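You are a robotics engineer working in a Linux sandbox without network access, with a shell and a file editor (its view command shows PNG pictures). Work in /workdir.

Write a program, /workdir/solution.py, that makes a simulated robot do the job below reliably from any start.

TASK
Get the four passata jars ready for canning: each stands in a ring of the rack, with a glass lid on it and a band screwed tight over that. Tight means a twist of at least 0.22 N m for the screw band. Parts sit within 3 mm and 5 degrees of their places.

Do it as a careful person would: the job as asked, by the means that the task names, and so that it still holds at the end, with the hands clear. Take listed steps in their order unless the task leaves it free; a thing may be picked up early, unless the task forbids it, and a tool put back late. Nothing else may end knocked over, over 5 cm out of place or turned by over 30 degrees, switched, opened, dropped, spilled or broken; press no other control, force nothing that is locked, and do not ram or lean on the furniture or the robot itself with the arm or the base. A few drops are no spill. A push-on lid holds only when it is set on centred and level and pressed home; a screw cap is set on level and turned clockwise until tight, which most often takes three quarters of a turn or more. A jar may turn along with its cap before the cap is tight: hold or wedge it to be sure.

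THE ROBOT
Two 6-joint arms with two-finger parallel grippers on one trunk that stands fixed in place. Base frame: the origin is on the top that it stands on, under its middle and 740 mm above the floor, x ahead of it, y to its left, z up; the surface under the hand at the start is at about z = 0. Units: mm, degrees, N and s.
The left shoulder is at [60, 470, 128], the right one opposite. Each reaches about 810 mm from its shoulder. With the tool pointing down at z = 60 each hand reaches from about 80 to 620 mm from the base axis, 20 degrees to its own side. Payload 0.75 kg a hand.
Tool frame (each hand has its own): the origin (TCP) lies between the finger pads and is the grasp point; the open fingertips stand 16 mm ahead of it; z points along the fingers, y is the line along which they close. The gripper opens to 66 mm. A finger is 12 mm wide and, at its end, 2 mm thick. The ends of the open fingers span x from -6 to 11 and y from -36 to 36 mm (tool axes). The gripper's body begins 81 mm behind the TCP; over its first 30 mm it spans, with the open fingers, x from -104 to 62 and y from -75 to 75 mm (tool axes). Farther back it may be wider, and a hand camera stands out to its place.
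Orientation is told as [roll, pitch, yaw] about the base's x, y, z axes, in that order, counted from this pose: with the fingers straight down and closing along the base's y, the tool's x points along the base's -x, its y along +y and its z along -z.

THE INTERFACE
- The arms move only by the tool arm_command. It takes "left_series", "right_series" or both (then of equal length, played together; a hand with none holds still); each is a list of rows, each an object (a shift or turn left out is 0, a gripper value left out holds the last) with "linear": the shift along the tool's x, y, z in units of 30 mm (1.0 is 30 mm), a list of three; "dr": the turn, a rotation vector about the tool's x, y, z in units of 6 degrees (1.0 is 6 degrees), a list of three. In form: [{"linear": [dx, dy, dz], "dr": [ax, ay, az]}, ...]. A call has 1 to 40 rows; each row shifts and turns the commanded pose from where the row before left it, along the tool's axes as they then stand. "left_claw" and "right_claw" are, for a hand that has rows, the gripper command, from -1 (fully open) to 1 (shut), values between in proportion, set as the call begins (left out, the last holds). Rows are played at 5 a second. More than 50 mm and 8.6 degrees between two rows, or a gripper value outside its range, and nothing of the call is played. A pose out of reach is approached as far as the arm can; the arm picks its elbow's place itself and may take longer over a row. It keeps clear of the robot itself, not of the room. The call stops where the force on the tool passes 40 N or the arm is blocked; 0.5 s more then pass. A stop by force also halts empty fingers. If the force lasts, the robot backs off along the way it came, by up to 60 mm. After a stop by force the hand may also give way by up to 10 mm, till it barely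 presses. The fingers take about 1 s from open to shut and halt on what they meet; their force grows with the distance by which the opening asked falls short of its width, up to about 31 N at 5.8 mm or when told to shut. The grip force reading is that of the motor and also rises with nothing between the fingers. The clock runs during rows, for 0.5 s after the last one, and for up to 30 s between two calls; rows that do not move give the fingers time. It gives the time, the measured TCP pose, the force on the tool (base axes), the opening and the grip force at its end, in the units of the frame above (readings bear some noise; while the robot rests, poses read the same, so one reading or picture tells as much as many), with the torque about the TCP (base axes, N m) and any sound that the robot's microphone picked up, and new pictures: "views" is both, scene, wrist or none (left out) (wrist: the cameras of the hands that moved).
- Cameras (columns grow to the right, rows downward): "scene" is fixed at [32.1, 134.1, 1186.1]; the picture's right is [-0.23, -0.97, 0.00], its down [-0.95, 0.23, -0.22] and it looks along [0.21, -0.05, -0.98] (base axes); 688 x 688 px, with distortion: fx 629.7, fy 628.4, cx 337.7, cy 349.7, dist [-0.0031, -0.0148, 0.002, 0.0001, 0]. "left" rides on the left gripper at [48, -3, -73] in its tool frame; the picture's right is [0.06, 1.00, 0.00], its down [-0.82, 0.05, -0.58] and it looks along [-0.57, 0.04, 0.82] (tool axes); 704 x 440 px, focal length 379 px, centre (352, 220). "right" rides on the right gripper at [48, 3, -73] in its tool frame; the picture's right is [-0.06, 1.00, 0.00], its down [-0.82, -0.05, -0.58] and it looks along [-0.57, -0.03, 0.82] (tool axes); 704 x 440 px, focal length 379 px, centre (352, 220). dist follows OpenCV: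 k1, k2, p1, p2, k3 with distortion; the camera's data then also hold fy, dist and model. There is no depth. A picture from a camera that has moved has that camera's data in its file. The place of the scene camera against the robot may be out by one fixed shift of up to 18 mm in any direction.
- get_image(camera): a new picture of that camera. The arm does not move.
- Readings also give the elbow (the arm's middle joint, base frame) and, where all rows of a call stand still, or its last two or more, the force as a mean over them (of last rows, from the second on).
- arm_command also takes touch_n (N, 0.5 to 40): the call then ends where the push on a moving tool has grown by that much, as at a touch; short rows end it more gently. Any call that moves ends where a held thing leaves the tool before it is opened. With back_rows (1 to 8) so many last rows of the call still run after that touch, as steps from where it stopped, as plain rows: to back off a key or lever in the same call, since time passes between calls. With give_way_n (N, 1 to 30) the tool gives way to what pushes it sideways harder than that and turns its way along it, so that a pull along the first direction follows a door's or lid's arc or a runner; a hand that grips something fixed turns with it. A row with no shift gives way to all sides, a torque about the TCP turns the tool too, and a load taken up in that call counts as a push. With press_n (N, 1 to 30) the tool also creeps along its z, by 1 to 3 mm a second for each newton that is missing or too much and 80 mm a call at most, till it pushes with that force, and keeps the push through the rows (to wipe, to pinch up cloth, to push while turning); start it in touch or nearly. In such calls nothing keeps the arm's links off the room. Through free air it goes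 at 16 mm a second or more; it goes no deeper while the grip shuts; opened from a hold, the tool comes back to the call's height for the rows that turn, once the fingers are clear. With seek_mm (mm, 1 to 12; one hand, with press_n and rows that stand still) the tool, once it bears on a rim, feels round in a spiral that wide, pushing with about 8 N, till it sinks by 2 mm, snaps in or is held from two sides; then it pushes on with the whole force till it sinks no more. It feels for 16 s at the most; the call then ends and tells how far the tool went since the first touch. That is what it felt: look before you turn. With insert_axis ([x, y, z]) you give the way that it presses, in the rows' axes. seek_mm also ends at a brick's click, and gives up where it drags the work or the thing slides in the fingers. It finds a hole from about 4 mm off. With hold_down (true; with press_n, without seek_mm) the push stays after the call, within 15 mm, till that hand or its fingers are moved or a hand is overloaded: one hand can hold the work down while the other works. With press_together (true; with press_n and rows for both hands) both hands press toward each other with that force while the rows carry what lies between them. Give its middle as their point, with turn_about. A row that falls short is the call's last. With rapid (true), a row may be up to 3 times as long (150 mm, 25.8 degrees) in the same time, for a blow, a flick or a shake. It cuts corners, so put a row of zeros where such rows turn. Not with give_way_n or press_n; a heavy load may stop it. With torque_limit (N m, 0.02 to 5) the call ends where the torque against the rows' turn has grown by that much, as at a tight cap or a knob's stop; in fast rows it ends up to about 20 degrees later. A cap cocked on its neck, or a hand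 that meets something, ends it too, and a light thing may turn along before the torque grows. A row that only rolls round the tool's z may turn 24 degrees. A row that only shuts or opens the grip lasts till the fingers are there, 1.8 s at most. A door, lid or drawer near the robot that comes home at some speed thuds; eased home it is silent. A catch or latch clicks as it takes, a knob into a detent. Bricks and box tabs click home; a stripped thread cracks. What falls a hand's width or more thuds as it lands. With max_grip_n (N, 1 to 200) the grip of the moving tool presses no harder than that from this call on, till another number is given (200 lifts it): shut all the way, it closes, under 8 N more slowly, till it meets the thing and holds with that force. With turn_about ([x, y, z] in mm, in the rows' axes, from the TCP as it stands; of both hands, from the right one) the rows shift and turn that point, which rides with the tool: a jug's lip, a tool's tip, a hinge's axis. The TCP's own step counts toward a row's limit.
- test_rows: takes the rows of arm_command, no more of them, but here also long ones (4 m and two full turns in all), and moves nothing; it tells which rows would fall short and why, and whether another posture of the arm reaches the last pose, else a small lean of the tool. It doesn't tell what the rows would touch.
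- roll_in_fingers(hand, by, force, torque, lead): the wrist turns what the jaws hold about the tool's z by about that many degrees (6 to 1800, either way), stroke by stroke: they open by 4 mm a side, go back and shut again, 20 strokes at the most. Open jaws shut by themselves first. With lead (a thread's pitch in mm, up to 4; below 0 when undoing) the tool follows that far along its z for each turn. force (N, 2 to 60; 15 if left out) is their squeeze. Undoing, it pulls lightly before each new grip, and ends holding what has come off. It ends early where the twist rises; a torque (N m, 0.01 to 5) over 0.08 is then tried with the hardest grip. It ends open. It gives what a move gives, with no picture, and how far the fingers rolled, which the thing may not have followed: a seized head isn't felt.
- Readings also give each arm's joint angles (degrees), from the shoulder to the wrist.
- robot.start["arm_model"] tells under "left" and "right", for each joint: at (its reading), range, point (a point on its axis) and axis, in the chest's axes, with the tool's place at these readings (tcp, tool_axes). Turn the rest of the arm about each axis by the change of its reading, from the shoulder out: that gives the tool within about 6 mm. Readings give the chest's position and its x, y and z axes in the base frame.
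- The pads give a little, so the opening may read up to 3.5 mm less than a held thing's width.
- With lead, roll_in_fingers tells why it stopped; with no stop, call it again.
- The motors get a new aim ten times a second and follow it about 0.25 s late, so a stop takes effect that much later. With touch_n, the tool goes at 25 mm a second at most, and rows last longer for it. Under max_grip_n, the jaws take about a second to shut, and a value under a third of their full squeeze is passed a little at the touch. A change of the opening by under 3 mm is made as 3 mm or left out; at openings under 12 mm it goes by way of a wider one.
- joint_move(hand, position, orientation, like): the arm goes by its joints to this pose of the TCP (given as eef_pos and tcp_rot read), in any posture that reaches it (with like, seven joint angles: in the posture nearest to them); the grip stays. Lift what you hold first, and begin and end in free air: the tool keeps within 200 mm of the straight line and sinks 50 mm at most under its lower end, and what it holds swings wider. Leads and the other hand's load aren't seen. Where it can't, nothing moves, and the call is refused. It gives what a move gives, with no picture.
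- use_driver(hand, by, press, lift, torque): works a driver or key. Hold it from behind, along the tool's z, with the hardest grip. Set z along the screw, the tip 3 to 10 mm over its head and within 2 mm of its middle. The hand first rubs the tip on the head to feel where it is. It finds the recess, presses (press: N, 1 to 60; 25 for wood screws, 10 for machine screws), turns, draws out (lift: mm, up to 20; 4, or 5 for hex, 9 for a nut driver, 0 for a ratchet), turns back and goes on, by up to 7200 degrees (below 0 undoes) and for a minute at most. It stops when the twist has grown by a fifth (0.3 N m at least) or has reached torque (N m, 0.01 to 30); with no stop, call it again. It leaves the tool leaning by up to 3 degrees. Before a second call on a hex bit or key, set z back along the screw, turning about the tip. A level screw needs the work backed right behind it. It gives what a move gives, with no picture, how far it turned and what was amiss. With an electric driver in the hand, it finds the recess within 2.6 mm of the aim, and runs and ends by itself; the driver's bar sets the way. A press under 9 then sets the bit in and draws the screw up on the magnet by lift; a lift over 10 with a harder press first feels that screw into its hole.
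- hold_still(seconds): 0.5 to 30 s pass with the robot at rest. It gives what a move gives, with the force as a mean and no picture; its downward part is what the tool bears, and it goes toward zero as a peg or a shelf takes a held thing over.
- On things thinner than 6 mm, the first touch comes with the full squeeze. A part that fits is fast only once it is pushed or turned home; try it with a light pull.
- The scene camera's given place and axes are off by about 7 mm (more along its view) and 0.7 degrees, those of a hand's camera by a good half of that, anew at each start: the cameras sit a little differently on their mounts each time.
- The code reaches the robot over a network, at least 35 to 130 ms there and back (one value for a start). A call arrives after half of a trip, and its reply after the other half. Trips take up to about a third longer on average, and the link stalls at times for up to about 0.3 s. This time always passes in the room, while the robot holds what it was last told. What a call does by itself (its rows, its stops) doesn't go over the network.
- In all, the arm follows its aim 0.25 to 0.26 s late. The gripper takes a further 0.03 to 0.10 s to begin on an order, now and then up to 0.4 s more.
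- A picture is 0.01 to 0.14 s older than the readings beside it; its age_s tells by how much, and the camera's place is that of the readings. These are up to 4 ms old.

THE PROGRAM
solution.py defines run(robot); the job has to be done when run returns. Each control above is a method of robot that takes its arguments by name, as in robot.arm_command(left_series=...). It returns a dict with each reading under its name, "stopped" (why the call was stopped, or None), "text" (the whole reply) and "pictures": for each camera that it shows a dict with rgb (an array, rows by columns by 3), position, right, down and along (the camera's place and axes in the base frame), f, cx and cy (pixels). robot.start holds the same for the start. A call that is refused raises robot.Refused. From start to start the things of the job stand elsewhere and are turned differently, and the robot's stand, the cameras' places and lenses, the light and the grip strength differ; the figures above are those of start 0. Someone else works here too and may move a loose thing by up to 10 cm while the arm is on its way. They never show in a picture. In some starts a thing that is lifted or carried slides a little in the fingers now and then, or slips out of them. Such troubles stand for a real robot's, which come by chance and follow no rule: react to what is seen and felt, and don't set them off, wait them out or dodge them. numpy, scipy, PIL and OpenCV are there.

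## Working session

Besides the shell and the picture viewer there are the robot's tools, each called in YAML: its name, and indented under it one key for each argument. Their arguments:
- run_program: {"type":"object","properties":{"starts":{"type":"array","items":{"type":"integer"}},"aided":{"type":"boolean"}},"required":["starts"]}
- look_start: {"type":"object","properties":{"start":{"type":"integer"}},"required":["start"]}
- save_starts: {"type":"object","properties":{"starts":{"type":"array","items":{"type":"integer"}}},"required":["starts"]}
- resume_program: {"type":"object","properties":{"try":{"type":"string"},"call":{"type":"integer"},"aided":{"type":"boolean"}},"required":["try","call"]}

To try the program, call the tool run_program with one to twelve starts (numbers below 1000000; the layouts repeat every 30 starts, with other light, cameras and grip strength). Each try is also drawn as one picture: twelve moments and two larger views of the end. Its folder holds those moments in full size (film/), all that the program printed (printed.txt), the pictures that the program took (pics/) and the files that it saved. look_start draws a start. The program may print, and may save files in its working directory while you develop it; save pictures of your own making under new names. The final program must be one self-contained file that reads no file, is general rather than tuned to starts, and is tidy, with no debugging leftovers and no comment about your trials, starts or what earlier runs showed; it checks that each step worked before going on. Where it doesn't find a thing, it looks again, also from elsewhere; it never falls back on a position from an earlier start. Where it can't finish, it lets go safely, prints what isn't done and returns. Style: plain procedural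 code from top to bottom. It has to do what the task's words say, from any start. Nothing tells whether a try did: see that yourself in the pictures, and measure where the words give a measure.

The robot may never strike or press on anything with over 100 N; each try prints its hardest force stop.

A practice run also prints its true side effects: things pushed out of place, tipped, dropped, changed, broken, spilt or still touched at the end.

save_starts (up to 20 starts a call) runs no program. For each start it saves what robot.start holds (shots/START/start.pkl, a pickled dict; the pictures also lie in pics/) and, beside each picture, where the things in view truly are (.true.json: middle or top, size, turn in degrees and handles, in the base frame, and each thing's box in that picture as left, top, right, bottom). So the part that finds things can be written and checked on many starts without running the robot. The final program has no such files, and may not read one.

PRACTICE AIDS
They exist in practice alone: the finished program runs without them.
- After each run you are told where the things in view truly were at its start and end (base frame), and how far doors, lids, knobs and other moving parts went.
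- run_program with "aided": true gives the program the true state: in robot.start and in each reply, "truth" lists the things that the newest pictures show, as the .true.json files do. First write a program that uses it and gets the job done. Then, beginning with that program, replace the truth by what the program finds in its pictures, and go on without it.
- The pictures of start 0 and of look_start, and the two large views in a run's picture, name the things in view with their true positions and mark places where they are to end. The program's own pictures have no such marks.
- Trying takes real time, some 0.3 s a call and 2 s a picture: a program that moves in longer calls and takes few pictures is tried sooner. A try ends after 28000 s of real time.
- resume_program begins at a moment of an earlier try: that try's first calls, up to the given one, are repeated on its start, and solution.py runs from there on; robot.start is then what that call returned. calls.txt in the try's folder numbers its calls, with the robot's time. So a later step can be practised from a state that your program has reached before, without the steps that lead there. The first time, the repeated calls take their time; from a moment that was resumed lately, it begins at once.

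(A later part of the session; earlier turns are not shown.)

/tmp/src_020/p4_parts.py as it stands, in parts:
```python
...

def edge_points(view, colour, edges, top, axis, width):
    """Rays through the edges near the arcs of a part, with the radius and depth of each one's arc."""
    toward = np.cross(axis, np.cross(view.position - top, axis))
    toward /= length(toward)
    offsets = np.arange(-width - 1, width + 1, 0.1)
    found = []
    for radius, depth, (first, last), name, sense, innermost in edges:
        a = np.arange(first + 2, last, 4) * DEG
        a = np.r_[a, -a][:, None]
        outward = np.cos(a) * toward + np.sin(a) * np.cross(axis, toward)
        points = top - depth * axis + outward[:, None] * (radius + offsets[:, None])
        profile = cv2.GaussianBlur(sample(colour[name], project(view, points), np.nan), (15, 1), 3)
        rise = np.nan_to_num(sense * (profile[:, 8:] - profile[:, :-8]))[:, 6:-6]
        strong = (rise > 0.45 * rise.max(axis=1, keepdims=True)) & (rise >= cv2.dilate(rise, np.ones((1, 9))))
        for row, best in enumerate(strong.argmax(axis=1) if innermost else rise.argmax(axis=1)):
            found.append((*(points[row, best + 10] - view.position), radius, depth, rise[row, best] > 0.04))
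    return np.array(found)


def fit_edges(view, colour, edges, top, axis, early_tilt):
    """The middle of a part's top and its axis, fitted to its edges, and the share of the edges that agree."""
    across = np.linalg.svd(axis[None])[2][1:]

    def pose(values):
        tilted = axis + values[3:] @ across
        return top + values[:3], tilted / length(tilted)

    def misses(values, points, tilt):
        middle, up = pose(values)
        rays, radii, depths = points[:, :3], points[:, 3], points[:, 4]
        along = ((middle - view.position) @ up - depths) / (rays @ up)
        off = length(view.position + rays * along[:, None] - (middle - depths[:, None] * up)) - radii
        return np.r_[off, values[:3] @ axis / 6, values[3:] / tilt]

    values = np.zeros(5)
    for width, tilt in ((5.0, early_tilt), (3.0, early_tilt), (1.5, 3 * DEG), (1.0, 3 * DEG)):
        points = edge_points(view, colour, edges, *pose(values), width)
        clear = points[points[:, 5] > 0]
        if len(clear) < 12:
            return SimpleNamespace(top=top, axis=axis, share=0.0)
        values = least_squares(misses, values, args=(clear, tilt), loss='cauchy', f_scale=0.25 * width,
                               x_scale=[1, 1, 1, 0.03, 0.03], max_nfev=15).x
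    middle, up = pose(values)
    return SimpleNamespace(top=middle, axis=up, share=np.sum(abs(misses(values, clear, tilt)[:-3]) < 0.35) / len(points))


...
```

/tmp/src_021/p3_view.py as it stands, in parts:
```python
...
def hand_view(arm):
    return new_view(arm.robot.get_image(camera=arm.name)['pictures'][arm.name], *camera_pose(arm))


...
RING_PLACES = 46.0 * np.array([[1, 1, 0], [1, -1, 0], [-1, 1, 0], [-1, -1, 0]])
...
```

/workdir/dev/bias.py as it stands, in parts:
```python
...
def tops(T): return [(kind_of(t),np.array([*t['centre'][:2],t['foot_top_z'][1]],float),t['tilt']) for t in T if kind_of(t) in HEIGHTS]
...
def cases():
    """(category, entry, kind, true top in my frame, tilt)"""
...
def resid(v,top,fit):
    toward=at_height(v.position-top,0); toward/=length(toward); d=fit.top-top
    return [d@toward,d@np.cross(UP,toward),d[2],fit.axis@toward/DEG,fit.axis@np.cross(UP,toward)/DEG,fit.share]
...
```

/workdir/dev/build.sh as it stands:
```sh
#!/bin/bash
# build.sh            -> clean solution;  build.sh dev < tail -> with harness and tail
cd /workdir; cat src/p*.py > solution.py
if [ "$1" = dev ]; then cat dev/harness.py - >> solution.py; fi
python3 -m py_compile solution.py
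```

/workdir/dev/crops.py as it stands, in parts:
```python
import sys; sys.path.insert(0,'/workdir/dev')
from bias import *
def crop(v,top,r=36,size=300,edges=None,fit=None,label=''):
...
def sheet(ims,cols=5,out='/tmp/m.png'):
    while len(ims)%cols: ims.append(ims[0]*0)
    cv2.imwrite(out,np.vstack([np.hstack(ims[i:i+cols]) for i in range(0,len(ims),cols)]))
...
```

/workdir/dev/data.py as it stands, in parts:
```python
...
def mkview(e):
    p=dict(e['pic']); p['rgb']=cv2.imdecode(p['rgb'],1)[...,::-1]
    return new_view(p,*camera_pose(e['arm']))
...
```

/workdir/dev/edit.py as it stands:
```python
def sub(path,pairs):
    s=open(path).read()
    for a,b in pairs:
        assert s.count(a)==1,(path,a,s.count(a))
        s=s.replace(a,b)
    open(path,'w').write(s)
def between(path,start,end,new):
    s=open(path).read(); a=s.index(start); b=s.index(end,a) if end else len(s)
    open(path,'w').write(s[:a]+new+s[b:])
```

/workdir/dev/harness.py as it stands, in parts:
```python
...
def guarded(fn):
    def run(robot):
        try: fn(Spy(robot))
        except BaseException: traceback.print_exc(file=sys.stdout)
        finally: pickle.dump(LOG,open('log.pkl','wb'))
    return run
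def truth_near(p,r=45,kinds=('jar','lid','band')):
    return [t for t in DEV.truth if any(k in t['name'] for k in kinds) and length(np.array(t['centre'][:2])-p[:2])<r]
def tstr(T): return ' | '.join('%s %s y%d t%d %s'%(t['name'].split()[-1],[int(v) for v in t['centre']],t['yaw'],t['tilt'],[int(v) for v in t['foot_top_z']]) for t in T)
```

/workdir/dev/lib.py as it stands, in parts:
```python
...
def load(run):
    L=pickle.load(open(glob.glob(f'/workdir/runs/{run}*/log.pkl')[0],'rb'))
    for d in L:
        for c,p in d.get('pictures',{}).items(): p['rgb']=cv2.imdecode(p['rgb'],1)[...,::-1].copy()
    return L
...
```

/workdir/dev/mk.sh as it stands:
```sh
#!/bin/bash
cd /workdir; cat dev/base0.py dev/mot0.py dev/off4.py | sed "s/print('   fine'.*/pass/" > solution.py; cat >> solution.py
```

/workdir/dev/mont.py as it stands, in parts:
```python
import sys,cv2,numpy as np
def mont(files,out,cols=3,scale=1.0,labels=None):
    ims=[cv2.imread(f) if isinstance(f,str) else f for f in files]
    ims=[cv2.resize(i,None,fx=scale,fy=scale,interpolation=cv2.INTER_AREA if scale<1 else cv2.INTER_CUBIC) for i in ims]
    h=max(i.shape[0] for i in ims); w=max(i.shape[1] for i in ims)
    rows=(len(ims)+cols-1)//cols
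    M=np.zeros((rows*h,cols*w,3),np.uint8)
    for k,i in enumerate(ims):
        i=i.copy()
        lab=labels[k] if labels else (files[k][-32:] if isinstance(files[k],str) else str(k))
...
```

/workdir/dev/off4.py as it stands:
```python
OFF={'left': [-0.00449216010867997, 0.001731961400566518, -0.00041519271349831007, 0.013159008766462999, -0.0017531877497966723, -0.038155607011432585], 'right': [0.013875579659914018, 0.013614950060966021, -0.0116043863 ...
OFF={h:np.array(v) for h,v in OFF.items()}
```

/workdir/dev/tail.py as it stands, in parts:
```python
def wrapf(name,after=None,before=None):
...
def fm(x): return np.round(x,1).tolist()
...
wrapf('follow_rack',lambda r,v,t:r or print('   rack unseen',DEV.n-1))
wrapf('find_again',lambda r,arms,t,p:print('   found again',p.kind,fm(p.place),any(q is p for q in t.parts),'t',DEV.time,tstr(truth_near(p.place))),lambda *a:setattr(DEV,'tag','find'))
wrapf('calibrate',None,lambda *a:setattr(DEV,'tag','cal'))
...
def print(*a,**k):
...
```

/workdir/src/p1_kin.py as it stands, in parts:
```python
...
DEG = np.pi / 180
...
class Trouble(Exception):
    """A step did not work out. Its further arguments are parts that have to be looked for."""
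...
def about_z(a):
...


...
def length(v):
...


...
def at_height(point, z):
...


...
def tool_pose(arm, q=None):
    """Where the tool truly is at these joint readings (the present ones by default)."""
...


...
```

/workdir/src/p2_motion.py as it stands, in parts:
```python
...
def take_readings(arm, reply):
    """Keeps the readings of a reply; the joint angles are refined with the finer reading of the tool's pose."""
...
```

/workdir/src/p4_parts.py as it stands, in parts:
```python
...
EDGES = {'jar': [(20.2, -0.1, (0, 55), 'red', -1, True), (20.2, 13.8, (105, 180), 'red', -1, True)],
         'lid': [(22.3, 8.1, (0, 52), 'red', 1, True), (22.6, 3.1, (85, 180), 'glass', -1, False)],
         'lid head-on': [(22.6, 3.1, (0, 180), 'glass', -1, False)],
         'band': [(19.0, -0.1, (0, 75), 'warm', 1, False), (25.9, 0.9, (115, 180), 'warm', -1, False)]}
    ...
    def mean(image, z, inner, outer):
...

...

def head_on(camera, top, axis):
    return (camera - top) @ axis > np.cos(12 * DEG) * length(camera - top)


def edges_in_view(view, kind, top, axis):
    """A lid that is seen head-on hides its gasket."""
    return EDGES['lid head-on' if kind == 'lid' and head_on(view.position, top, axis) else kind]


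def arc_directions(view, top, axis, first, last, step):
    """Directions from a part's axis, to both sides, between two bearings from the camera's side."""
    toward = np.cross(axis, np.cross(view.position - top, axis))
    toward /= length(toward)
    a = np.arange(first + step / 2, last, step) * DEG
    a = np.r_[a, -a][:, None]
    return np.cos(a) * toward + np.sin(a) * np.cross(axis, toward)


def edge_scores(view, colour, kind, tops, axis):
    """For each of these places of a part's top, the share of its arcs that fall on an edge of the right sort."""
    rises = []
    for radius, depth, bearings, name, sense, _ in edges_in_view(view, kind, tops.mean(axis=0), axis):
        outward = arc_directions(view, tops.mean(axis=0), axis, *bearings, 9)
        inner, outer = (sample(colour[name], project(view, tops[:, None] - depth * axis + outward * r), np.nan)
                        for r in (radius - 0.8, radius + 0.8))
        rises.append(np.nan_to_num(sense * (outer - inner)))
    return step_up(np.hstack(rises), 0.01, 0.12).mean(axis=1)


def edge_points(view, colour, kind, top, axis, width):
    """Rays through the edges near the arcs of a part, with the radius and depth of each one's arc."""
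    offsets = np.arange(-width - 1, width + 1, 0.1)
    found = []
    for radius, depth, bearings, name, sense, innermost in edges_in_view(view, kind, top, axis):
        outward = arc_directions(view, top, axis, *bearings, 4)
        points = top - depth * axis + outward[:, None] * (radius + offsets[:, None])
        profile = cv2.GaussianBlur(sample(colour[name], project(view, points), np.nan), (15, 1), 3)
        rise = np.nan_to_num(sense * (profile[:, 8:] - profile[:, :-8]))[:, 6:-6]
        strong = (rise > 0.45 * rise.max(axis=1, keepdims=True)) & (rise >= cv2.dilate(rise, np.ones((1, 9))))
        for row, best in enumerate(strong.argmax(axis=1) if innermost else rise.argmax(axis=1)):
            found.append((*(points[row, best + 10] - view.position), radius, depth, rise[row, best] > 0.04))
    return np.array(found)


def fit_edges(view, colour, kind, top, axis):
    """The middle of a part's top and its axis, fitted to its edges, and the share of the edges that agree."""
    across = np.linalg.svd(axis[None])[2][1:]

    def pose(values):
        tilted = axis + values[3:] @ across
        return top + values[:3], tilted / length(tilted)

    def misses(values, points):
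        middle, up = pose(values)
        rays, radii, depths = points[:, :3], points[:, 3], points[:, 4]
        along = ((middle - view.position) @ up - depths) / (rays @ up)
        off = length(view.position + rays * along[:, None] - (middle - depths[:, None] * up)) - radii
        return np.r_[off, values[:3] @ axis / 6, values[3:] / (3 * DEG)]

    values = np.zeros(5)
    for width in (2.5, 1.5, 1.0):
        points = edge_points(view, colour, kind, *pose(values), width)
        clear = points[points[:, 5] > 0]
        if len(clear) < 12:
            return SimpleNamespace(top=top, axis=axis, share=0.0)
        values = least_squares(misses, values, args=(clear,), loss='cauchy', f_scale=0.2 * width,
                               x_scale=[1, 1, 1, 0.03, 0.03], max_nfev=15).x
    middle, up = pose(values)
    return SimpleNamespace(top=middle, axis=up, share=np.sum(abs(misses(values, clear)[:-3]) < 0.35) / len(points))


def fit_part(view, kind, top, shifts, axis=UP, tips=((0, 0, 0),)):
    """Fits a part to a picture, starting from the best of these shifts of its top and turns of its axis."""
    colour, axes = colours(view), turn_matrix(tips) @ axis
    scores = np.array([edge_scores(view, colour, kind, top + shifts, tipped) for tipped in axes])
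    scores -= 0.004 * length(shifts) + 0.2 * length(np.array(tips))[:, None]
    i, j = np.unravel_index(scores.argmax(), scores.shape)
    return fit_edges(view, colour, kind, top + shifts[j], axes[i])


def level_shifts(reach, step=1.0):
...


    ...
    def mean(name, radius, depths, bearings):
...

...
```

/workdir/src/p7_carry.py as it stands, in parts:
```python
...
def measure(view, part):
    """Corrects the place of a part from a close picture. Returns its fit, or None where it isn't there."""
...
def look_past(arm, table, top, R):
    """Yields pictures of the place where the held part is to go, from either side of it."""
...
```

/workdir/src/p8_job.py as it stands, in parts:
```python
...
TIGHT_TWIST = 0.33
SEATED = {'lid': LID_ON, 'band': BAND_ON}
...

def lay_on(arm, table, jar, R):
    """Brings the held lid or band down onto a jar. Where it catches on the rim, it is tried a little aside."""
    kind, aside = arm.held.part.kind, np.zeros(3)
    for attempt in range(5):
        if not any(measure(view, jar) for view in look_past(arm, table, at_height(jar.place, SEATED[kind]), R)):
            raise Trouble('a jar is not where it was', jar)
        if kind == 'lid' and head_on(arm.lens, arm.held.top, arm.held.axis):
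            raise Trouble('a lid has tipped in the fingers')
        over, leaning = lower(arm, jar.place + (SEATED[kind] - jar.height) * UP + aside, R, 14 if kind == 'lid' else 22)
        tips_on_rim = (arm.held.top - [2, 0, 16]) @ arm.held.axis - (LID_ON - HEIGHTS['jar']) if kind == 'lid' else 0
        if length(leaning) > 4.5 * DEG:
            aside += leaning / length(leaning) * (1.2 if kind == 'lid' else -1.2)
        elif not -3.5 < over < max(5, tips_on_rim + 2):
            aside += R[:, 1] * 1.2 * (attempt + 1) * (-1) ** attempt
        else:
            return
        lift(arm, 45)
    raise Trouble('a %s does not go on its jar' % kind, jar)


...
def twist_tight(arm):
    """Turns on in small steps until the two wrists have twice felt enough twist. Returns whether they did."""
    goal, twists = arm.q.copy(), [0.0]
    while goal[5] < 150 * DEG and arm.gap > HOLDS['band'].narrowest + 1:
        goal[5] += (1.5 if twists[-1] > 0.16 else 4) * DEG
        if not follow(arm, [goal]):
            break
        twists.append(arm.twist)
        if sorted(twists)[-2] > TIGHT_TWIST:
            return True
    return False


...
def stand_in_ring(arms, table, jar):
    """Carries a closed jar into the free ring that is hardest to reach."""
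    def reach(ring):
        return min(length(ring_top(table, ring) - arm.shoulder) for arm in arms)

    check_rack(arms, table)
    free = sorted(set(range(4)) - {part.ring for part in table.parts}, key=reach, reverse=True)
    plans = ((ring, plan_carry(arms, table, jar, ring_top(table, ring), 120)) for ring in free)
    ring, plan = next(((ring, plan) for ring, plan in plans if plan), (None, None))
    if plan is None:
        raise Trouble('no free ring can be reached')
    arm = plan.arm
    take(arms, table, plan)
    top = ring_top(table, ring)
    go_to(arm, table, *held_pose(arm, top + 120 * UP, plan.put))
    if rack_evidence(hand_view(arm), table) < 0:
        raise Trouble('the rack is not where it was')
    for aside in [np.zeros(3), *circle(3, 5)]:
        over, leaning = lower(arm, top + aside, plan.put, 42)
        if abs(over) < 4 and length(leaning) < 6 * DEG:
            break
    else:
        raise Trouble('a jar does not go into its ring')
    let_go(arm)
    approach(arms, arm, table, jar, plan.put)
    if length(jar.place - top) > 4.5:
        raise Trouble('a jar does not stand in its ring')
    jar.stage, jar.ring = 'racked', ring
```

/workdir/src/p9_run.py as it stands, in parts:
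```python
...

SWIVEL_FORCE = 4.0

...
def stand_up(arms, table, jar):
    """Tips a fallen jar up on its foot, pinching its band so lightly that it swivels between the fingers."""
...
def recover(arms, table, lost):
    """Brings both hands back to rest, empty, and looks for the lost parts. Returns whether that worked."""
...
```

```bash
cd /workdir; cat > /tmp/e2.py <<'E'
import sys; sys.path.insert(0,'/workdir/dev')
from edit import *
between('src/p4_parts.py','def edges_in_view(','def arc_directions(','')
sub('src/p4_parts.py',[
("def edge_scores(view, colour, kind, tops, axis):","def edge_scores(view, colour, edges, tops, axis):"),
("edges_in_view(view, kind, tops.mean(axis=0), axis):","edges:"),
("def edge_points(view, colour, kind, top, axis, width):","def edge_points(view, colour, edges, top, axis, width):"),
("edges_in_view(view, kind, top, axis):","edges:"),
("def fit_edges(view, colour, kind, top, axis):","def fit_edges(view, colour, edges, top, axis):"),
("edge_points(view, colour, kind, *pose","edge_points(view, colour, edges, *pose"),
("    scores = np.array([edge_scores(view, colour, kind, top","    edges = EDGES['lid head-on' if kind == 'lid' and head_on(view.position, top, axis) else kind]\n    scores = np.array([edge_scores(view, colour, edges, top"),
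("return fit_edges(view, colour, kind,","return fit_edges(view, colour, edges,"),
("def head_on(camera, top, axis):\n",'def head_on(camera, top, axis):\n    """Whether a part is seen so nearly along its axis that a lid would hide its gasket."""\n'),
])
E
python3 /tmp/e2.py; cat > /tmp/lo.py <<'E'
import sys; sys.path.insert(0,'/workdir/dev')
from crops import *
rng=np.random.default_rng(1); ims=[]; bad=0; tot=0
for c,e,k,top,tl in cases():
    if k!='lid' or c.startswith('held') or 'views_of' in c or tl>2: continue
    v=mkview(e); shown=False; nb=0
    for i in range(6):
        f=fit_part(v,k,top+[*rng.uniform(-15,15,2),rng.uniform(-1.5,1.5)],level_shifts(24)); r=resid(v,top,f); tot+=1
        if length(np.array(r[:3]))>2.8 or length(np.array(r[3:5]))>2.5 or r[5]<.7:
            bad+=1; nb+=1
            if not shown and len(ims)<15: ims.append(crop(v,top,r=30,edges=EDGES['lid'],fit=f,label='%s %d s%.2f'%(e['run'][-2:],e['n'],f.share))); shown=True; rr=r
    if nb: print(c,e['run'],e['n'],nb,np.round(rr,1))
print(bad,tot); sheet(ims)
E
FROM=020 python3 -W ignore /tmp/lo.py
```

```text
lid low approach 021_start37 343 2 [-3.9  0.1 -3.4 -8.2  0.2  0.8]
lid high look_past 021_start37 376 3 [ 5.6 -1.2 -3.1  1.6 -1.8  0.6]
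lid high look_past 021_start37 578 2 [ 5.3 -1.1 -2.8 -0.5 -0.5  0.6]
lid high look_past 021_start37 771 1 [ 6.6 -1.3  0.2 -2.5 -3.8  0.7]
lid high look_past 021_start45 649 6 [ 1.6  0.2  5.  -2.1 -4.1  0.7]
lid low approach 021_start47 632 1 [-4.9 -0.4 -4.1 -7.5 -0.1  0.6]
lid low approach 021_start47 825 2 [-4.   1.1 -3.3 -7.4  1.3  0.8]
lid low approach 021_start50 719 1 [ 0.5 -0.1  0.9 -0.  -0.   0.6]
18 888
```

View /tmp/m.png

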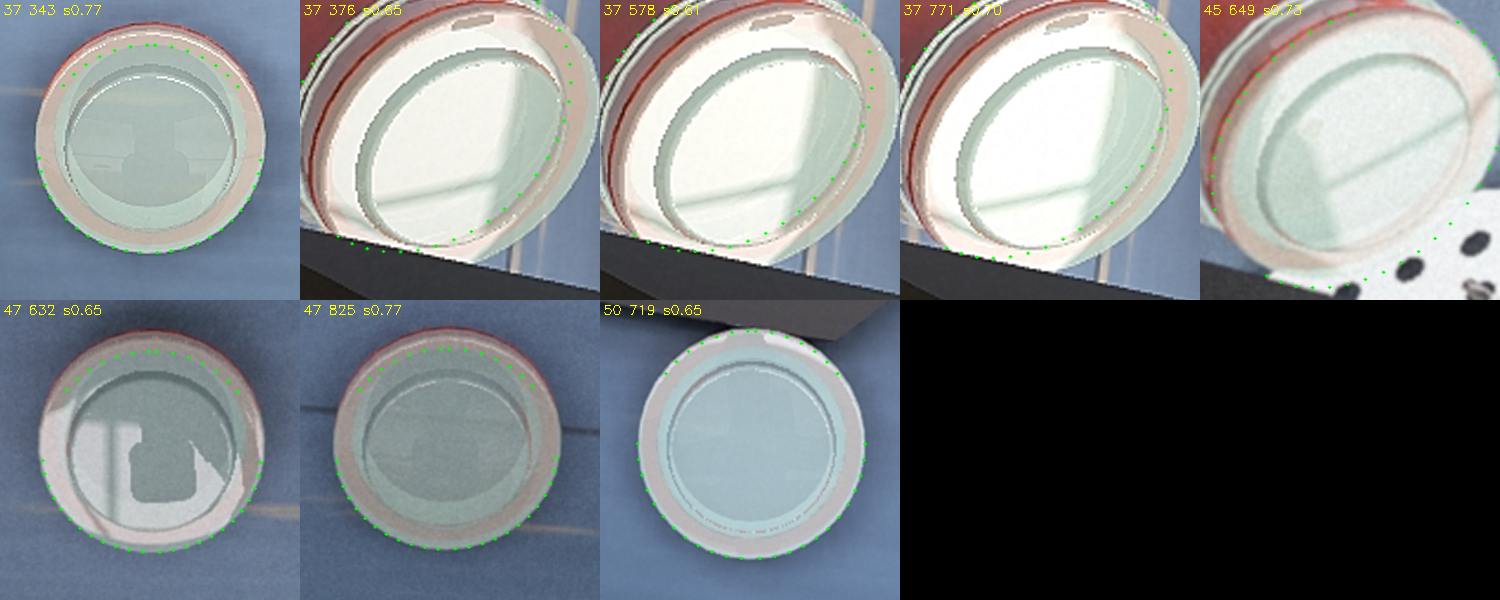

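```bash
cd /workdir; cat > /tmp/e3.py <<'E'
import sys; sys.path.insert(0,'/workdir/dev')
from edit import *
sub('src/p4_parts.py',[
("for width in (2.5, 1.5, 1.0):","for width in (1.5, 1.5, 1.0):"),
('''    i, j = np.unravel_index(scores.argmax(), scores.shape)
    return fit_edges(view, colour, edges, top + shifts[j], axes[i])
''','''    fits = []
    while len(fits) < 4 and all(fit.share < 0.85 for fit in fits):
        i, j = np.unravel_index(scores.argmax(), scores.shape)
        fits.append(fit_edges(view, colour, edges, top + shifts[j], axes[i]))
        scores[:, length(shifts - shifts[j]) < 2.5] = -1
    return max(fits, key=lambda fit: fit.share)
'''),
("starting from the best of these shifts","starting from the best few of these shifts")])
sub('src/p8_job.py',[
('''        if not any(measure(view, jar) for view in look_past(arm, table, at_height(jar.place, SEATED[kind]), R)):
            raise Trouble('a jar is not where it was', jar)
''','''        sight_jar(arm, table, jar, R)
'''),
('''def lay_on(''','''def sight_jar(arm, table, jar, R):
    """Measures a jar past what the hand holds, from side after side until one picture is clear."""
    fits = []
    for view in look_past(arm, table, at_height(jar.place, SEATED[arm.held.part.kind]), R):
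        fits += filter(None, [measure(view, jar)])
        if fits and fits[-1].share > 0.8:
            break
    if not fits:
        raise Trouble('a jar is not where it was', jar)
    jar.place = max(fits, key=lambda fit: fit.share).top


def lay_on(''')])
E
python3 /tmp/e3.py; dev/build.sh; FROM=020 python3 -W ignore /tmp/lo.py & FROM=019 python3 -W ignore dev/bias.py | grep -v "held jar .*021_start45 5"; wait
```

```text
lid high look_past 021_start45 649 6 [ 1.5  0.2  4.8 -2.1 -4.   0.8]
lid low approach 021_start50 719 1 [ 0.5 -0.1  1.   0.   0.   0.7]
7 888
   held lid look_past 019_start9 146 tilt 11 [ -1.6  -0.   -4.4 -11.   -1.    0.9]
   held lid look_past 019_start9 175 tilt 13 [ -1.6  -0.3  -5.2 -13.   -1.7   1. ]
   held lid look_past 019_start9 206 tilt 11 [ -1.5  -0.2  -5.1 -11.   -1.3   1. ]
   band high look_past 019_start9 600 tilt 0 [15.7 11.1 -0.9  0.1 -0.1  0.1]
   band low grip 019_start9 685 tilt 0 [-0.2  0.4 -0.8  0.8  4.6  1. ]
   held band look_past 019_start9 690 tilt 1 [-0.2  1.4  0.4 -4.   5.5  0.9]
   lid high look_past 019_start9 690 tilt 0 [-0.5 -0.2  0.2 -0.5  0.3  0.7]
   held band lower 019_start9 693 tilt 2 [-0.5  0.6 -3.4 -0.3 -0.   1. ]
   band high look_past 019_start9 823 tilt 0 [-16.   -5.6  -0.8   6.4   6.9   0.2]
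   band high look_past 019_start9 825 tilt 0 [19.4  2.6  0.4  0.1  0.1  0.1]
   band high look_past 019_start9 996 tilt 0 [12.6  6.4 -0.2  0.   0.   0. ]
   held lid lower 020_start15 287 tilt 5 [-1.2 -0.8 -2.6 -4.5 -1.   1. ]
   held lid look_past 020_start15 295 tilt 5 [-0.8 -0.7 -2.8 -4.9 -0.6  1. ]
   held lid lower 020_start15 298 tilt 5 [-1.2 -0.4 -2.5 -4.7 -0.9  1. ]
   held lid look_past 020_start15 306 tilt 5 [-1.  -0.4 -3.3 -5.  -0.7  1. ]
   held lid lower 020_start15 309 tilt 5 [-0.8 -1.2 -2.6 -4.5 -0.9  1. ]
   held lid look_past 020_start15 319 tilt 5 [-1.6 -0.1 -2.6 -4.6 -0.7  1. ]
   band high approach 020_start15 384 tilt 25 [18.1  0.2  5.8  8.8  1.9  0.8]
   band high approach 020_start15 445 tilt 25 [-4.  -0.8  1.  -7.4 -1.5  0.5]
   band high grip 020_start15 447 tilt 25 [15.4  0.   3.7  0.2 -0.1  0.6]
   held band look_past 020_start15 452 tilt 25 [ -4.8  -1.  -11.4 -23.   -3.    1. ]
   held jar look_past 020_start15 589 tilt 1 [15.  -0.6  3.3  7.6 -0.9  0.8]
   held jar lower 020_start15 592 tilt 1 [15.4  0.   3.6  6.6  0.3  0.8]
   held band onjar look_past 020_start19 553 tilt 10 [-1.7  0.6 -5.9 -8.4 -0.8  1. ]
   held band onjar lower 020_start19 556 tilt 9 [-2.1  0.1 -4.7 -7.6  0.5  1. ]
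   held lid look_past 020_start19 674 tilt 8 [ 1.1  0.3 -3.6  7.   1.1  0.8]
   held lid look_past 020_start19 687 tilt 5 [ 0.3  0.3 -3.1 -5.1  1.8  1. ]
   held band look_past 020_start24 564 tilt 7 [-1.5 -0.6 -4.2 -5.9 -0.2  1. ]
   held band onjar lower 020_start24 962 tilt 3 [-1.2  0.1 -2.6 -1.9 -1.   1. ]
   lid high look_past 021_start45 649 tilt 0 [ 1.5  0.2  4.9 -2.  -4.1  0.7]
   held jar lower 021_start50 118 tilt 1 [-1.7 -0.5 -2.1 -0.4  0.2  1. ]
   held band lower 021_start50 557 tilt 17 [ -4.   -0.9 -10.8 -15.1  -2.4   1. ]
   held lid look_past 021_start50 726 tilt 25 [ 2.  -0.3 -9.7 18.   1.4  0.7]
   held lid look_past 021_start50 730 tilt 9 [-1.3 -0.2 -4.1 -9.2  3.2  1. ]
   held lid lower 021_start50 734 tilt 37 [ -3.9   0.4 -15.  -24.1   7.    0.9]
band high approach             n293 med [ 0.09  0.    0.16  0.11 -0.17  1.  ] sd [0.44 0.36 0.37 0.33 0.25] minshare 0.96
band high grip                 n189 med [ 0.05  0.01 -0.08  0.27 -0.17  1.  ] sd [0.37 0.37 0.3  0.22 0.14] minshare 0.96
band high look_past            n  4 med [14.15  4.51 -0.49  0.07  0.05  0.13] sd [5.05 6.32 0.53 0.05 0.14] minshare 0.00
band low approach              n 39 med [-0.25  0.17 -0.7   0.09  0.05  1.  ] sd [0.37 0.33 0.35 0.17 0.13] minshare 0.97
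band low grip                  n 39 med [-0.17  0.15 -0.37  0.12  0.02  1.  ] sd [0.47 0.4  0.3  0.17 0.1 ] minshare 0.93
held band look_past            n 39 med [-0.16  0.   -0.38  0.44  0.14  1.  ] sd [0.46 0.4  0.44 0.56 0.53] minshare 0.80
held band lower                n 87 med [-0.05 -0.09 -0.48  0.17  0.12  1.  ] sd [0.41 0.42 0.54 0.35 0.31] minshare 0.83
held band onjar look_past      n 19 med [-0.25  0.01 -0.51  0.24  0.1   1.  ] sd [0.35 0.22 0.58 0.3  0.4 ] minshare 0.93
held band onjar lower          n198 med [-0.12  0.07 -0.5   0.18  0.07  1.  ] sd [0.41 0.41 0.45 0.44 0.39] minshare 0.81
held band onjar stand_in_ring  n 30 med [-0.11  0.03 -0.47  0.14  0.08  0.99] sd [0.41 0.33 0.27 0.67 0.3 ] minshare 0.87
held band onjar tighten        n 34 med [ 0.    0.08 -0.59  0.9   0.31  1.  ] sd [0.31 0.3  0.52 0.32 0.41] minshare 1.00
held jar look_past             n 39 med [-0.01 -0.1  -0.18 -0.04 -0.17  1.  ] sd [0.57 0.49 0.43 0.41 0.32] minshare 0.80
held jar lower                 n 89 med [-0.06 -0.09 -0.31 -0.02 -0.03  1.  ] sd [0.54 0.42 0.48 0.39 0.21] minshare 0.83
held lid look_past             n 54 med [-0.11 -0.03 -0.19 -0.24 -0.12  0.97] sd [0.51 0.42 0.35 0.42 0.35] minshare 0.78
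held lid lower                 n112 med [ 0.01 -0.05 -0.34  0.1  -0.07  0.99] sd [0.33 0.46 0.47 0.51 0.27] minshare 0.85
jar high approach              n 41 med [ 0.14 -0.02  0.63 -0.1  -0.02  1.  ] sd [0.39 0.38 0.51 0.09 0.07] minshare 0.95
jar high grip                  n 40 med [ 0.13 -0.04  0.29  0.06 -0.    1.  ] sd [0.41 0.34 0.27 0.11 0.04] minshare 0.91
jar high look_past             n 53 med [ 0.1  -0.03  0.16  0.01 -0.01  1.  ] sd [0.49 0.37 0.41 0.12 0.11] minshare 0.92
lid high approach              n 40 med [-0.13 -0.05  0.21 -0.25 -0.06  1.  ] sd [0.47 0.58 0.29 0.31 0.12] minshare 0.88
lid high grip                  n  2 med [ 0.04 -0.19  0.04 -0.19 -0.23  1.  ] sd [0.3  0.54 0.07 0.26 0.16] minshare 1.00
lid high look_past             n 38 med [ 0.07 -0.07  0.18 -0.24  0.07  1.  ] sd [0.49 0.31 0.48 0.31 0.26] minshare 0.68
lid low approach               n 45 med [-0.06 -0.2   0.16 -0.61  0.01  1.  ] sd [0.41 0.38 0.29 0.48 0.22] minshare 0.96
lid low grip                   n 45 med [-0.13 -0.17 -0.04 -0.18 -0.02  1.  ] sd [0.33 0.43 0.3  0.23 0.14] minshare 0.99
0.03498083205140258
```

```bash
cd /workdir; cat > dev/resume.py <<'E'
def restore(robot,name):
    arms,table=pickle.load(open('/workdir/dev/state_%s.pkl'%name,'rb'))
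    for a in arms:
        a.robot=robot; take_readings(a,robot.start); a.command=None; ARMS.append(a)
        if a.held is not None: a.held.gripped=a.held.top
    for p in table.parts: p.lying=getattr(p,'lying',None)
    return arms,table
E
(cat dev/resume.py; cat <<'E'
def run(robot):
    arms,table=restore(robot,'021_start45_352')
    print(recover(arms,table,[]))
    jar=next(p for p in table.parts if p.lying is not None); print(jar.place,jar.lying,DEV.n)
    global follow
    f0=follow
    def follow(arm,path,**o):
        if sys._getframe(1).f_code.co_name!='stand_up': return f0(arm,path,**o)
        for i in range(0,len(path),6):
            ok=f0(arm,path[i:i+6],**o); hand_view(arm); print(i,ok,tool_pose(arm)[0],arm.gap,DEV.last[arm.name+'_contact_force'],DEV.last[arm.name+'_finger_force'],tstr(truth_near(tool_pose(arm)[0],70,('jar',))))
        return ok
    stand_up(arms,table,jar); print(jar.place,tstr(truth_near(jar.place)))
run=guarded(run)
E
) | dev/build.sh dev
```

```text
(no output)
```

resume_program:
  try: "021_start45"
  call: 352
  aided: true

```text
start 45: the program ran to its end; ended at 819 s after 36 calls; force stops 0; side effects: none; picture: runs/022_start45/film.png
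truly, at the start (base frame, mm): canning rack middle [214.0, 23.0, 31.0], turned -6.0 degrees; passata jar middle [-14.0, 327.0, 48.0], turned -58.0 degrees; glass lid middle [54.0, 189.0, 8.0], turned -29.0 degrees; passata jar middle [249.0, 261.0, 48.0], turned 119.0 degrees; glass lid middle [387.0, -205.0, 8.0], turned 148.0 degrees; passata jar middle [89.0, 284.0, 48.0], turned 135.0 degrees; glass lid middle [407.0, -70.0, 8.0], turned 110.0 degrees; passata jar middle [376.0, 220.0, 48.0], turned 67.0 degrees; glass lid middle [137.0, -289.0, 8.0], turned -80.0 degrees; screw band middle [286.0, -204.0, 11.0], turned -127.0 degrees; screw band middle [397.0, 126.0, 11.0], turned -59.0 degrees; screw band middle [382.0, 37.0, 11.0], turned 82.0 degrees; screw band middle [260.0, -380.0, 11.0], turned -29.0 degrees; canner load leaflet middle [561.0, 43.0, 133.0], turned -89.0 degrees
truly, at the end (base frame, mm): canning rack middle [214.0, 23.0, 31.0], turned -6.0 degrees; passata jar middle [-14.0, 327.0, 48.0], turned -58.0 degrees; glass lid middle [54.0, 189.0, 8.0], turned -29.0 degrees; passata jar middle [96.0, -159.0, 48.0], turned 165.0 degrees; glass lid middle [387.0, -205.0, 8.0], turned 148.0 degrees; passata jar middle [89.0, 284.0, 48.0], turned 135.0 degrees; glass lid middle [407.0, -70.0, 8.0], turned 110.0 degrees; passata jar middle [376.0, 220.0, 48.0], turned 67.0 degrees; glass lid middle [97.0, -159.0, 96.0], turned 21.0 degrees; screw band middle [96.0, -159.0, 93.0], turned 164.0 degrees; screw band middle [397.0, 126.0, 11.0], turned -59.0 degrees; screw band middle [382.0, 37.0, 11.0], turned 82.0 degrees; screw band middle [260.0, -380.0, 11.0], turned -29.0 degrees; canner pot middle [545.0, 535.0, 80.0], turned -90.0 degrees
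  STOP t 744.6 call 0 ['run', '<module>', '_run_code', '_run_module_as_main'] stopped in row 10 (right hand): the held thing left the tool; the commanded pose is now the measured one
True
[ 124.57 -242.73   28.  ] [ 0.24 -0.97  0.  ] 13
0 True [ 121.68 -231.83   61.94] 52.5 [0.1, -0.8, -0.8] 3.1 jar [106, -195, 39] y-176 t73 [-11, 90]
6 True [ 121.76 -232.19   83.28] 52.5 [0.0, -0.1, -2.2] 2.9 jar [107, -199, 47] y177 t57 [-11, 105]
12 True [ 118.93 -220.22   97.85] 52.5 [0.2, -1.3, -1.6] 3.4 jar [106, -196, 52] y171 t42 [-9, 113]
18 True [ 111.78 -189.45  104.31] 52.5 [0.5, 0.6, -0.2] 3.4 jar [102, -179, 54] y166 t23 [-5, 112]
24 True [ 103.6  -158.71  100.43] 52.5 [-0.1, 2.1, 0.4] 2.5 jar [97, -161, 49] y164 t3 [-1, 99]
[ 101.31 -157.73  103.08] jar [96, -159, 48] y165 t0 [0, 95] | lid [97, -159, 96] y21 t0 [88, 104] | band [96, -159, 93] y164 t0 [82, 103]
```

```bash
cd /workdir; mk() { (cat dev/resume.py; cat <<E
SWIVEL_FORCE=$1
def run(robot):
    arms,table=restore(robot,'021_start45_352')
    recover(arms,table,[])
    jar=next(p for p in table.parts if p.lying is not None)
    global check_hold
    c0=check_hold
    def check_hold(arm,view):
        c0(arm,view); print('hold',arm.held.top,arm.held.axis,DEV.last[arm.name+'_finger_force'],tstr(truth_near(tool_pose(arm)[0],70,('jar',))))
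    stand_up(arms,table,jar); print(jar.place,tstr(truth_near(jar.place)))
run=guarded(run)
E
) | dev/build.sh dev; }; declare -f mk > /tmp/mk.sh; mk 9
```

```text
(no output)
```

resume_program:
  try: "021_start45"
  call: 352
  aided: true

```text
start 45: the program ran to its end; ended at 815 s after 27 calls; force stops 0; side effects: none; picture: runs/023_start45/film.png
truly, at the start (base frame, mm): canning rack middle [214.0, 23.0, 31.0], turned -6.0 degrees; passata jar middle [-14.0, 327.0, 48.0], turned -58.0 degrees; glass lid middle [54.0, 189.0, 8.0], turned -29.0 degrees; passata jar middle [249.0, 261.0, 48.0], turned 119.0 degrees; glass lid middle [387.0, -205.0, 8.0], turned 148.0 degrees; passata jar middle [89.0, 284.0, 48.0], turned 135.0 degrees; glass lid middle [407.0, -70.0, 8.0], turned 110.0 degrees; passata jar middle [376.0, 220.0, 48.0], turned 67.0 degrees; glass lid middle [137.0, -289.0, 8.0], turned -80.0 degrees; screw band middle [286.0, -204.0, 11.0], turned -127.0 degrees; screw band middle [397.0, 126.0, 11.0], turned -59.0 degrees; screw band middle [382.0, 37.0, 11.0], turned 82.0 degrees; screw band middle [260.0, -380.0, 11.0], turned -29.0 degrees; canner load leaflet middle [561.0, 43.0, 133.0], turned -89.0 degrees
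truly, at the end (base frame, mm): canning rack middle [214.0, 23.0, 31.0], turned -6.0 degrees; passata jar middle [-14.0, 327.0, 48.0], turned -58.0 degrees; glass lid middle [54.0, 189.0, 8.0], turned -29.0 degrees; passata jar middle [100.0, -160.0, 48.0], turned 163.0 degrees; glass lid middle [387.0, -205.0, 8.0], turned 148.0 degrees; passata jar middle [89.0, 284.0, 48.0], turned 135.0 degrees; glass lid middle [407.0, -70.0, 8.0], turned 110.0 degrees; passata jar middle [376.0, 220.0, 48.0], turned 67.0 degrees; glass lid middle [101.0, -160.0, 96.0], turned 20.0 degrees; screw band middle [100.0, -160.0, 93.0], turned 163.0 degrees; screw band middle [397.0, 126.0, 11.0], turned -59.0 degrees; screw band middle [382.0, 37.0, 11.0], turned 82.0 degrees; screw band middle [260.0, -380.0, 11.0], turned -29.0 degrees; canner pot middle [545.0, 535.0, 80.0], turned -90.0 degrees
  STOP t 744.6 call 0 ['run', '<module>', '_run_code', '_run_module_as_main'] stopped in row 10 (right hand): the held thing left the tool; the commanded pose is now the measured one
hold [ 1.53  0.42 -1.4 ] [ 0.04 -0.   -1.  ] 31.1 jar [100, -161, 48] y163 t2 [-1, 97]
[ 105.28 -158.18  103.52] jar [100, -160, 48] y163 t0 [0, 95] | lid [101, -160, 96] y20 t0 [88, 104] | band [100, -160, 93] y163 t0 [82, 103]
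```

```bash
cd /workdir; source /tmp/mk.sh; mk 2
```

```text
(no output)
```

resume_program:
  try: "021_start45"
  call: 352
  aided: true

```text
start 45: the program ran to its end; ended at 806 s after 24 calls; force stops 0; side effects: none; picture: runs/024_start45/film.png
truly, at the start (base frame, mm): canning rack middle [214.0, 23.0, 31.0], turned -6.0 degrees; passata jar middle [-14.0, 327.0, 48.0], turned -58.0 degrees; glass lid middle [54.0, 189.0, 8.0], turned -29.0 degrees; passata jar middle [249.0, 261.0, 48.0], turned 119.0 degrees; glass lid middle [387.0, -205.0, 8.0], turned 148.0 degrees; passata jar middle [89.0, 284.0, 48.0], turned 135.0 degrees; glass lid middle [407.0, -70.0, 8.0], turned 110.0 degrees; passata jar middle [376.0, 220.0, 48.0], turned 67.0 degrees; glass lid middle [137.0, -289.0, 8.0], turned -80.0 degrees; screw band middle [286.0, -204.0, 11.0], turned -127.0 degrees; screw band middle [397.0, 126.0, 11.0], turned -59.0 degrees; screw band middle [382.0, 37.0, 11.0], turned 82.0 degrees; screw band middle [260.0, -380.0, 11.0], turned -29.0 degrees; canner load leaflet middle [561.0, 43.0, 133.0], turned -89.0 degrees
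truly, at the end (base frame, mm): canning rack middle [214.0, 23.0, 31.0], turned -6.0 degrees; passata jar middle [-14.0, 327.0, 48.0], turned -58.0 degrees; glass lid middle [54.0, 189.0, 8.0], turned -29.0 degrees; passata jar middle [106.0, -193.0, 28.0], turned -167.0 degrees; glass lid middle [387.0, -205.0, 8.0], turned 148.0 degrees; passata jar middle [89.0, 284.0, 48.0], turned 135.0 degrees; glass lid middle [407.0, -70.0, 8.0], turned 110.0 degrees; passata jar middle [376.0, 220.0, 48.0], turned 67.0 degrees; glass lid middle [119.0, -240.0, 29.0], turned 14.0 degrees; screw band middle [117.0, -237.0, 29.0], turned -167.0 degrees; screw band middle [397.0, 126.0, 11.0], turned -59.0 degrees; screw band middle [382.0, 37.0, 11.0], turned 82.0 degrees; screw band middle [260.0, -380.0, 11.0], turned -29.0 degrees; canner pot middle [545.0, 535.0, 80.0], turned -90.0 degrees
  STOP t 744.6 call 0 ['run', '<module>', '_run_code', '_run_module_as_main'] stopped in row 10 (right hand): the held thing left the tool; the commanded pose is now the measured one
  STOP t 800.4 call 20 ['play', 'follow', 'follow', 'stand_up', 'run', 'run'] stopped in row 7 (right hand): the held thing left the tool; the commanded pose is now the measured one
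Traceback (most recent call last):
  File "solution.py", line 1722, in run
    try: fn(Spy(robot))
         ~~^^^^^^^^^^^^
  File "solution.py", line 1745, in run
    stand_up(arms,table,jar); print(jar.place,tstr(truth_near(jar.place)))
    ~~~~~~~~^^^^^^^^^^^^^^^^
  File "solution.py", line 1580, in stand_up
    raise Trouble('a fallen jar did not come up', jar)
<run_path>.Trouble: ('a fallen jar did not come up', namespace(kind='band', place=array([ 126.07, -242.73,   28.  ]), height=np.float64(103.0), score=np.float32(12.173162), stage='screwed', lifted=False, ring=None, setbacks=1, lying=array([ 0.24, -0.97,  0.  ])))
```

```bash
cd /workdir; cat > dev/final.py <<'E'
import sys; sys.path.insert(0,'/workdir/dev')
from lib import *
for f in sorted(glob.glob('/workdir/runs/%s*/log.pkl'%sys.argv[1])):
    L=pickle.load(open(f,'rb')); T=[d['truth'] for d in L if d.get('truth')]
    if not T: continue
    rack=[t for tr in T for t in tr if 'rack' in t['name']][-1]; c=np.array(rack['centre'][:2]); out=[]
    for ring in RING_PLACES:
        p=c+(about_z(rack['yaw']*DEG)@ring)[:2]
        J=[t for tr in T[-6:] for t in tr if 'jar' in t['name'] and length(np.array(t['centre'][:2])-p)<15]
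        out.append((about_z(-rack['yaw']*DEG)[:2,:2]@(np.array(J[-1]['centre'][:2])-p)).round(1).tolist() if J else None)
    print(f.split('/')[-2],out)
E
python3 dev/final.py 021; python3 dev/final.py 020;  python3 dev/final.py 019; cat start0/pics/000_scene.json | head -30; ls shots/0/pics; python3 -c "
import json;d=json.load(open('/workdir/shots/0/pics/000_scene.true.json'));print(str(d)[:1500])"
```

```text
021_start37 [[0.9, -1.0], [0.9, 0.4], [1.0, 0.9], [1.2, 0.2]]
021_start42 [[-0.6, 0.6], [-0.4, 1.6], [-0.6, 0.4], [-0.4, 0.4]]
021_start45 [None, [-1.0, 0.5], None, [1.4, 1.1]]
021_start47 [[0.7, -0.5], [0.5, 0.4], [-0.5, -0.4], [1.3, 0.6]]
021_start49 [[-0.0, 1.0], [1.0, 0.0], [1.0, 1.0], [-1.0, -0.0]]
021_start50 [None, None, [-1.3, -0.2], [-0.9, -0.4]]
020_start15 [None, [0.3, 0.1], None, [0.0, 0.7]]
020_start19 [None, None, None, None]
020_start24 [[-1.8, 1.9], [-1.1, 1.4], [-1.2, 1.3], [-0.4, -0.1]]
019_start9 [[-0.1, -1.3], [0.8, -0.6], [1.3, -0.1], [1.4, -0.5]]
{"position": [32.1, 134.1, 1186.1], "right": [-0.2341, -0.9722, 0.0], "down": [-0.9487, 0.2284, -0.2187], "along": [0.2126, -0.0512, -0.9758], "f": 629.7, "cx": 337.7, "cy": 349.7, "fy": 628.4, "dist": [-0.0031, -0.0148, 0.002, 0.0001, 0], "model": "radial", "age_s": 0.047}000_left.json
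000_left.png
000_left.true.json
000_right.json
000_right.png
000_right.true.json
000_scene.json
000_scene.png
000_scene.true.json
{'time_s': 0.0, 'things': [{'name': 'canning rack', 'centre': [361.0, 135.0, 31.0], 'size': [212.0, 204.0, 63.0], 'yaw': 178.0, 'tilt': 0, 'foot_top_z': [0.0, 63.0], 'box': [247, 260, 353, 374]}, {'name': 'passata jar', 'centre': [86.0, 275.0, 48.0], 'size': [56.0, 56.0, 95.0], 'yaw': 53.0, 'tilt': 0, 'foot_top_z': [0.0, 95.0], 'box': [239, 464, 275, 497]}, {'name': 'glass lid', 'centre': [170.0, 164.0, 8.0], 'size': [46.0, 46.0, 16.0], 'yaw': 170.0, 'tilt': 0, 'foot_top_z': [0.0, 16.0], 'box': [297, 409, 321, 434]}, {'name': 'passata jar', 'centre': [267.0, 479.0, 48.0], 'size': [56.0, 56.0, 95.0], 'yaw': 45.0, 'tilt': 0, 'foot_top_z': [0.0, 95.0], 'box': [126, 392, 148, 422]}, {'name': 'glass lid', 'centre': [240.0, -216.0, 8.0], 'size': [46.0, 46.0, 16.0], 'yaw': -88.0, 'tilt': 0, 'foot_top_z': [0.0, 16.0], 'box': [481, 327, 505, 351]}, {'name': 'passata jar', 'centre': [332.0, 365.0, 48.0], 'size': [56.0, 56.0, 95.0], 'yaw': -52.0, 'tilt': 0, 'foot_top_z': [0.0, 95.0], 'box': [162, 342, 201, 378]}, {'name': 'glass lid', 'centre': [509.0, -377.0, 8.0], 'size': [46.0, 46.0, 16.0], 'yaw': 156.0, 'tilt': 0, 'foot_top_z': [0.0, 16.0], 'box': [520, 183, 543, 205]}, {'name': 'passata jar', 'centre': [363.0, 453.0, 48.0], 'size': [56.0, 56.0, 95.0], 'yaw': -83.0, 'tilt': 0, 'foot_top_z': [0.0, 95.0], 'box': [132, 344, 153, 374]}, {'name': 'glass lid', 'centre': [162.0, -254.0, 8.0], 'size': [46.0, 46.0, 16.0], 'yaw': 100.0, 'tilt': 0, 'foot_top_z': [0.0, 16.0], 'box': [513, 360, 
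```

```bash
cd /workdir; cat > /tmp/e4.py <<'E'
import sys; sys.path.insert(0,'/workdir/dev')
from edit import *
sub('src/p9_run.py',[('SWIVEL_FORCE = 4.0','SWIVEL_FORCE = 7.0')])
sub('src/p8_job.py',[
("    if length(jar.place - top) > 4.5:","    if length((jar.place - top)[:2]) > 3 or abs(jar.place - top)[2] > 3.5:"),
("        if sorted(twists)[-2] > TIGHT_TWIST:","        if sorted(twists)[-2] > TIGHT_TWIST or twists[-1] > 1.4 * TIGHT_TWIST:"),
("until the two wrists have twice felt enough twist.","until the two wrists feel enough twist twice, or plenty once."),
])
E
python3 /tmp/e4.py; cat > /tmp/add.py <<'E'
wrapf('stand_up',lambda r,a,t,jar:print('   found standing',fm(jar.place),tstr(truth_near(jar.place))))
E
sed -i "/^wrapf('calibrate'/r /tmp/add.py" dev/tail.py; sed -i "s/print('   found again',p.kind,fm(p.place),/print('   found again',p.kind,fm(p.place),p.lying is not None and 'lying',/" dev/tail.py; dev/build.sh dev < dev/tail.py; python3 -m pyflakes solution.py 2>/dev/null | head
```

```text
(no output)
```

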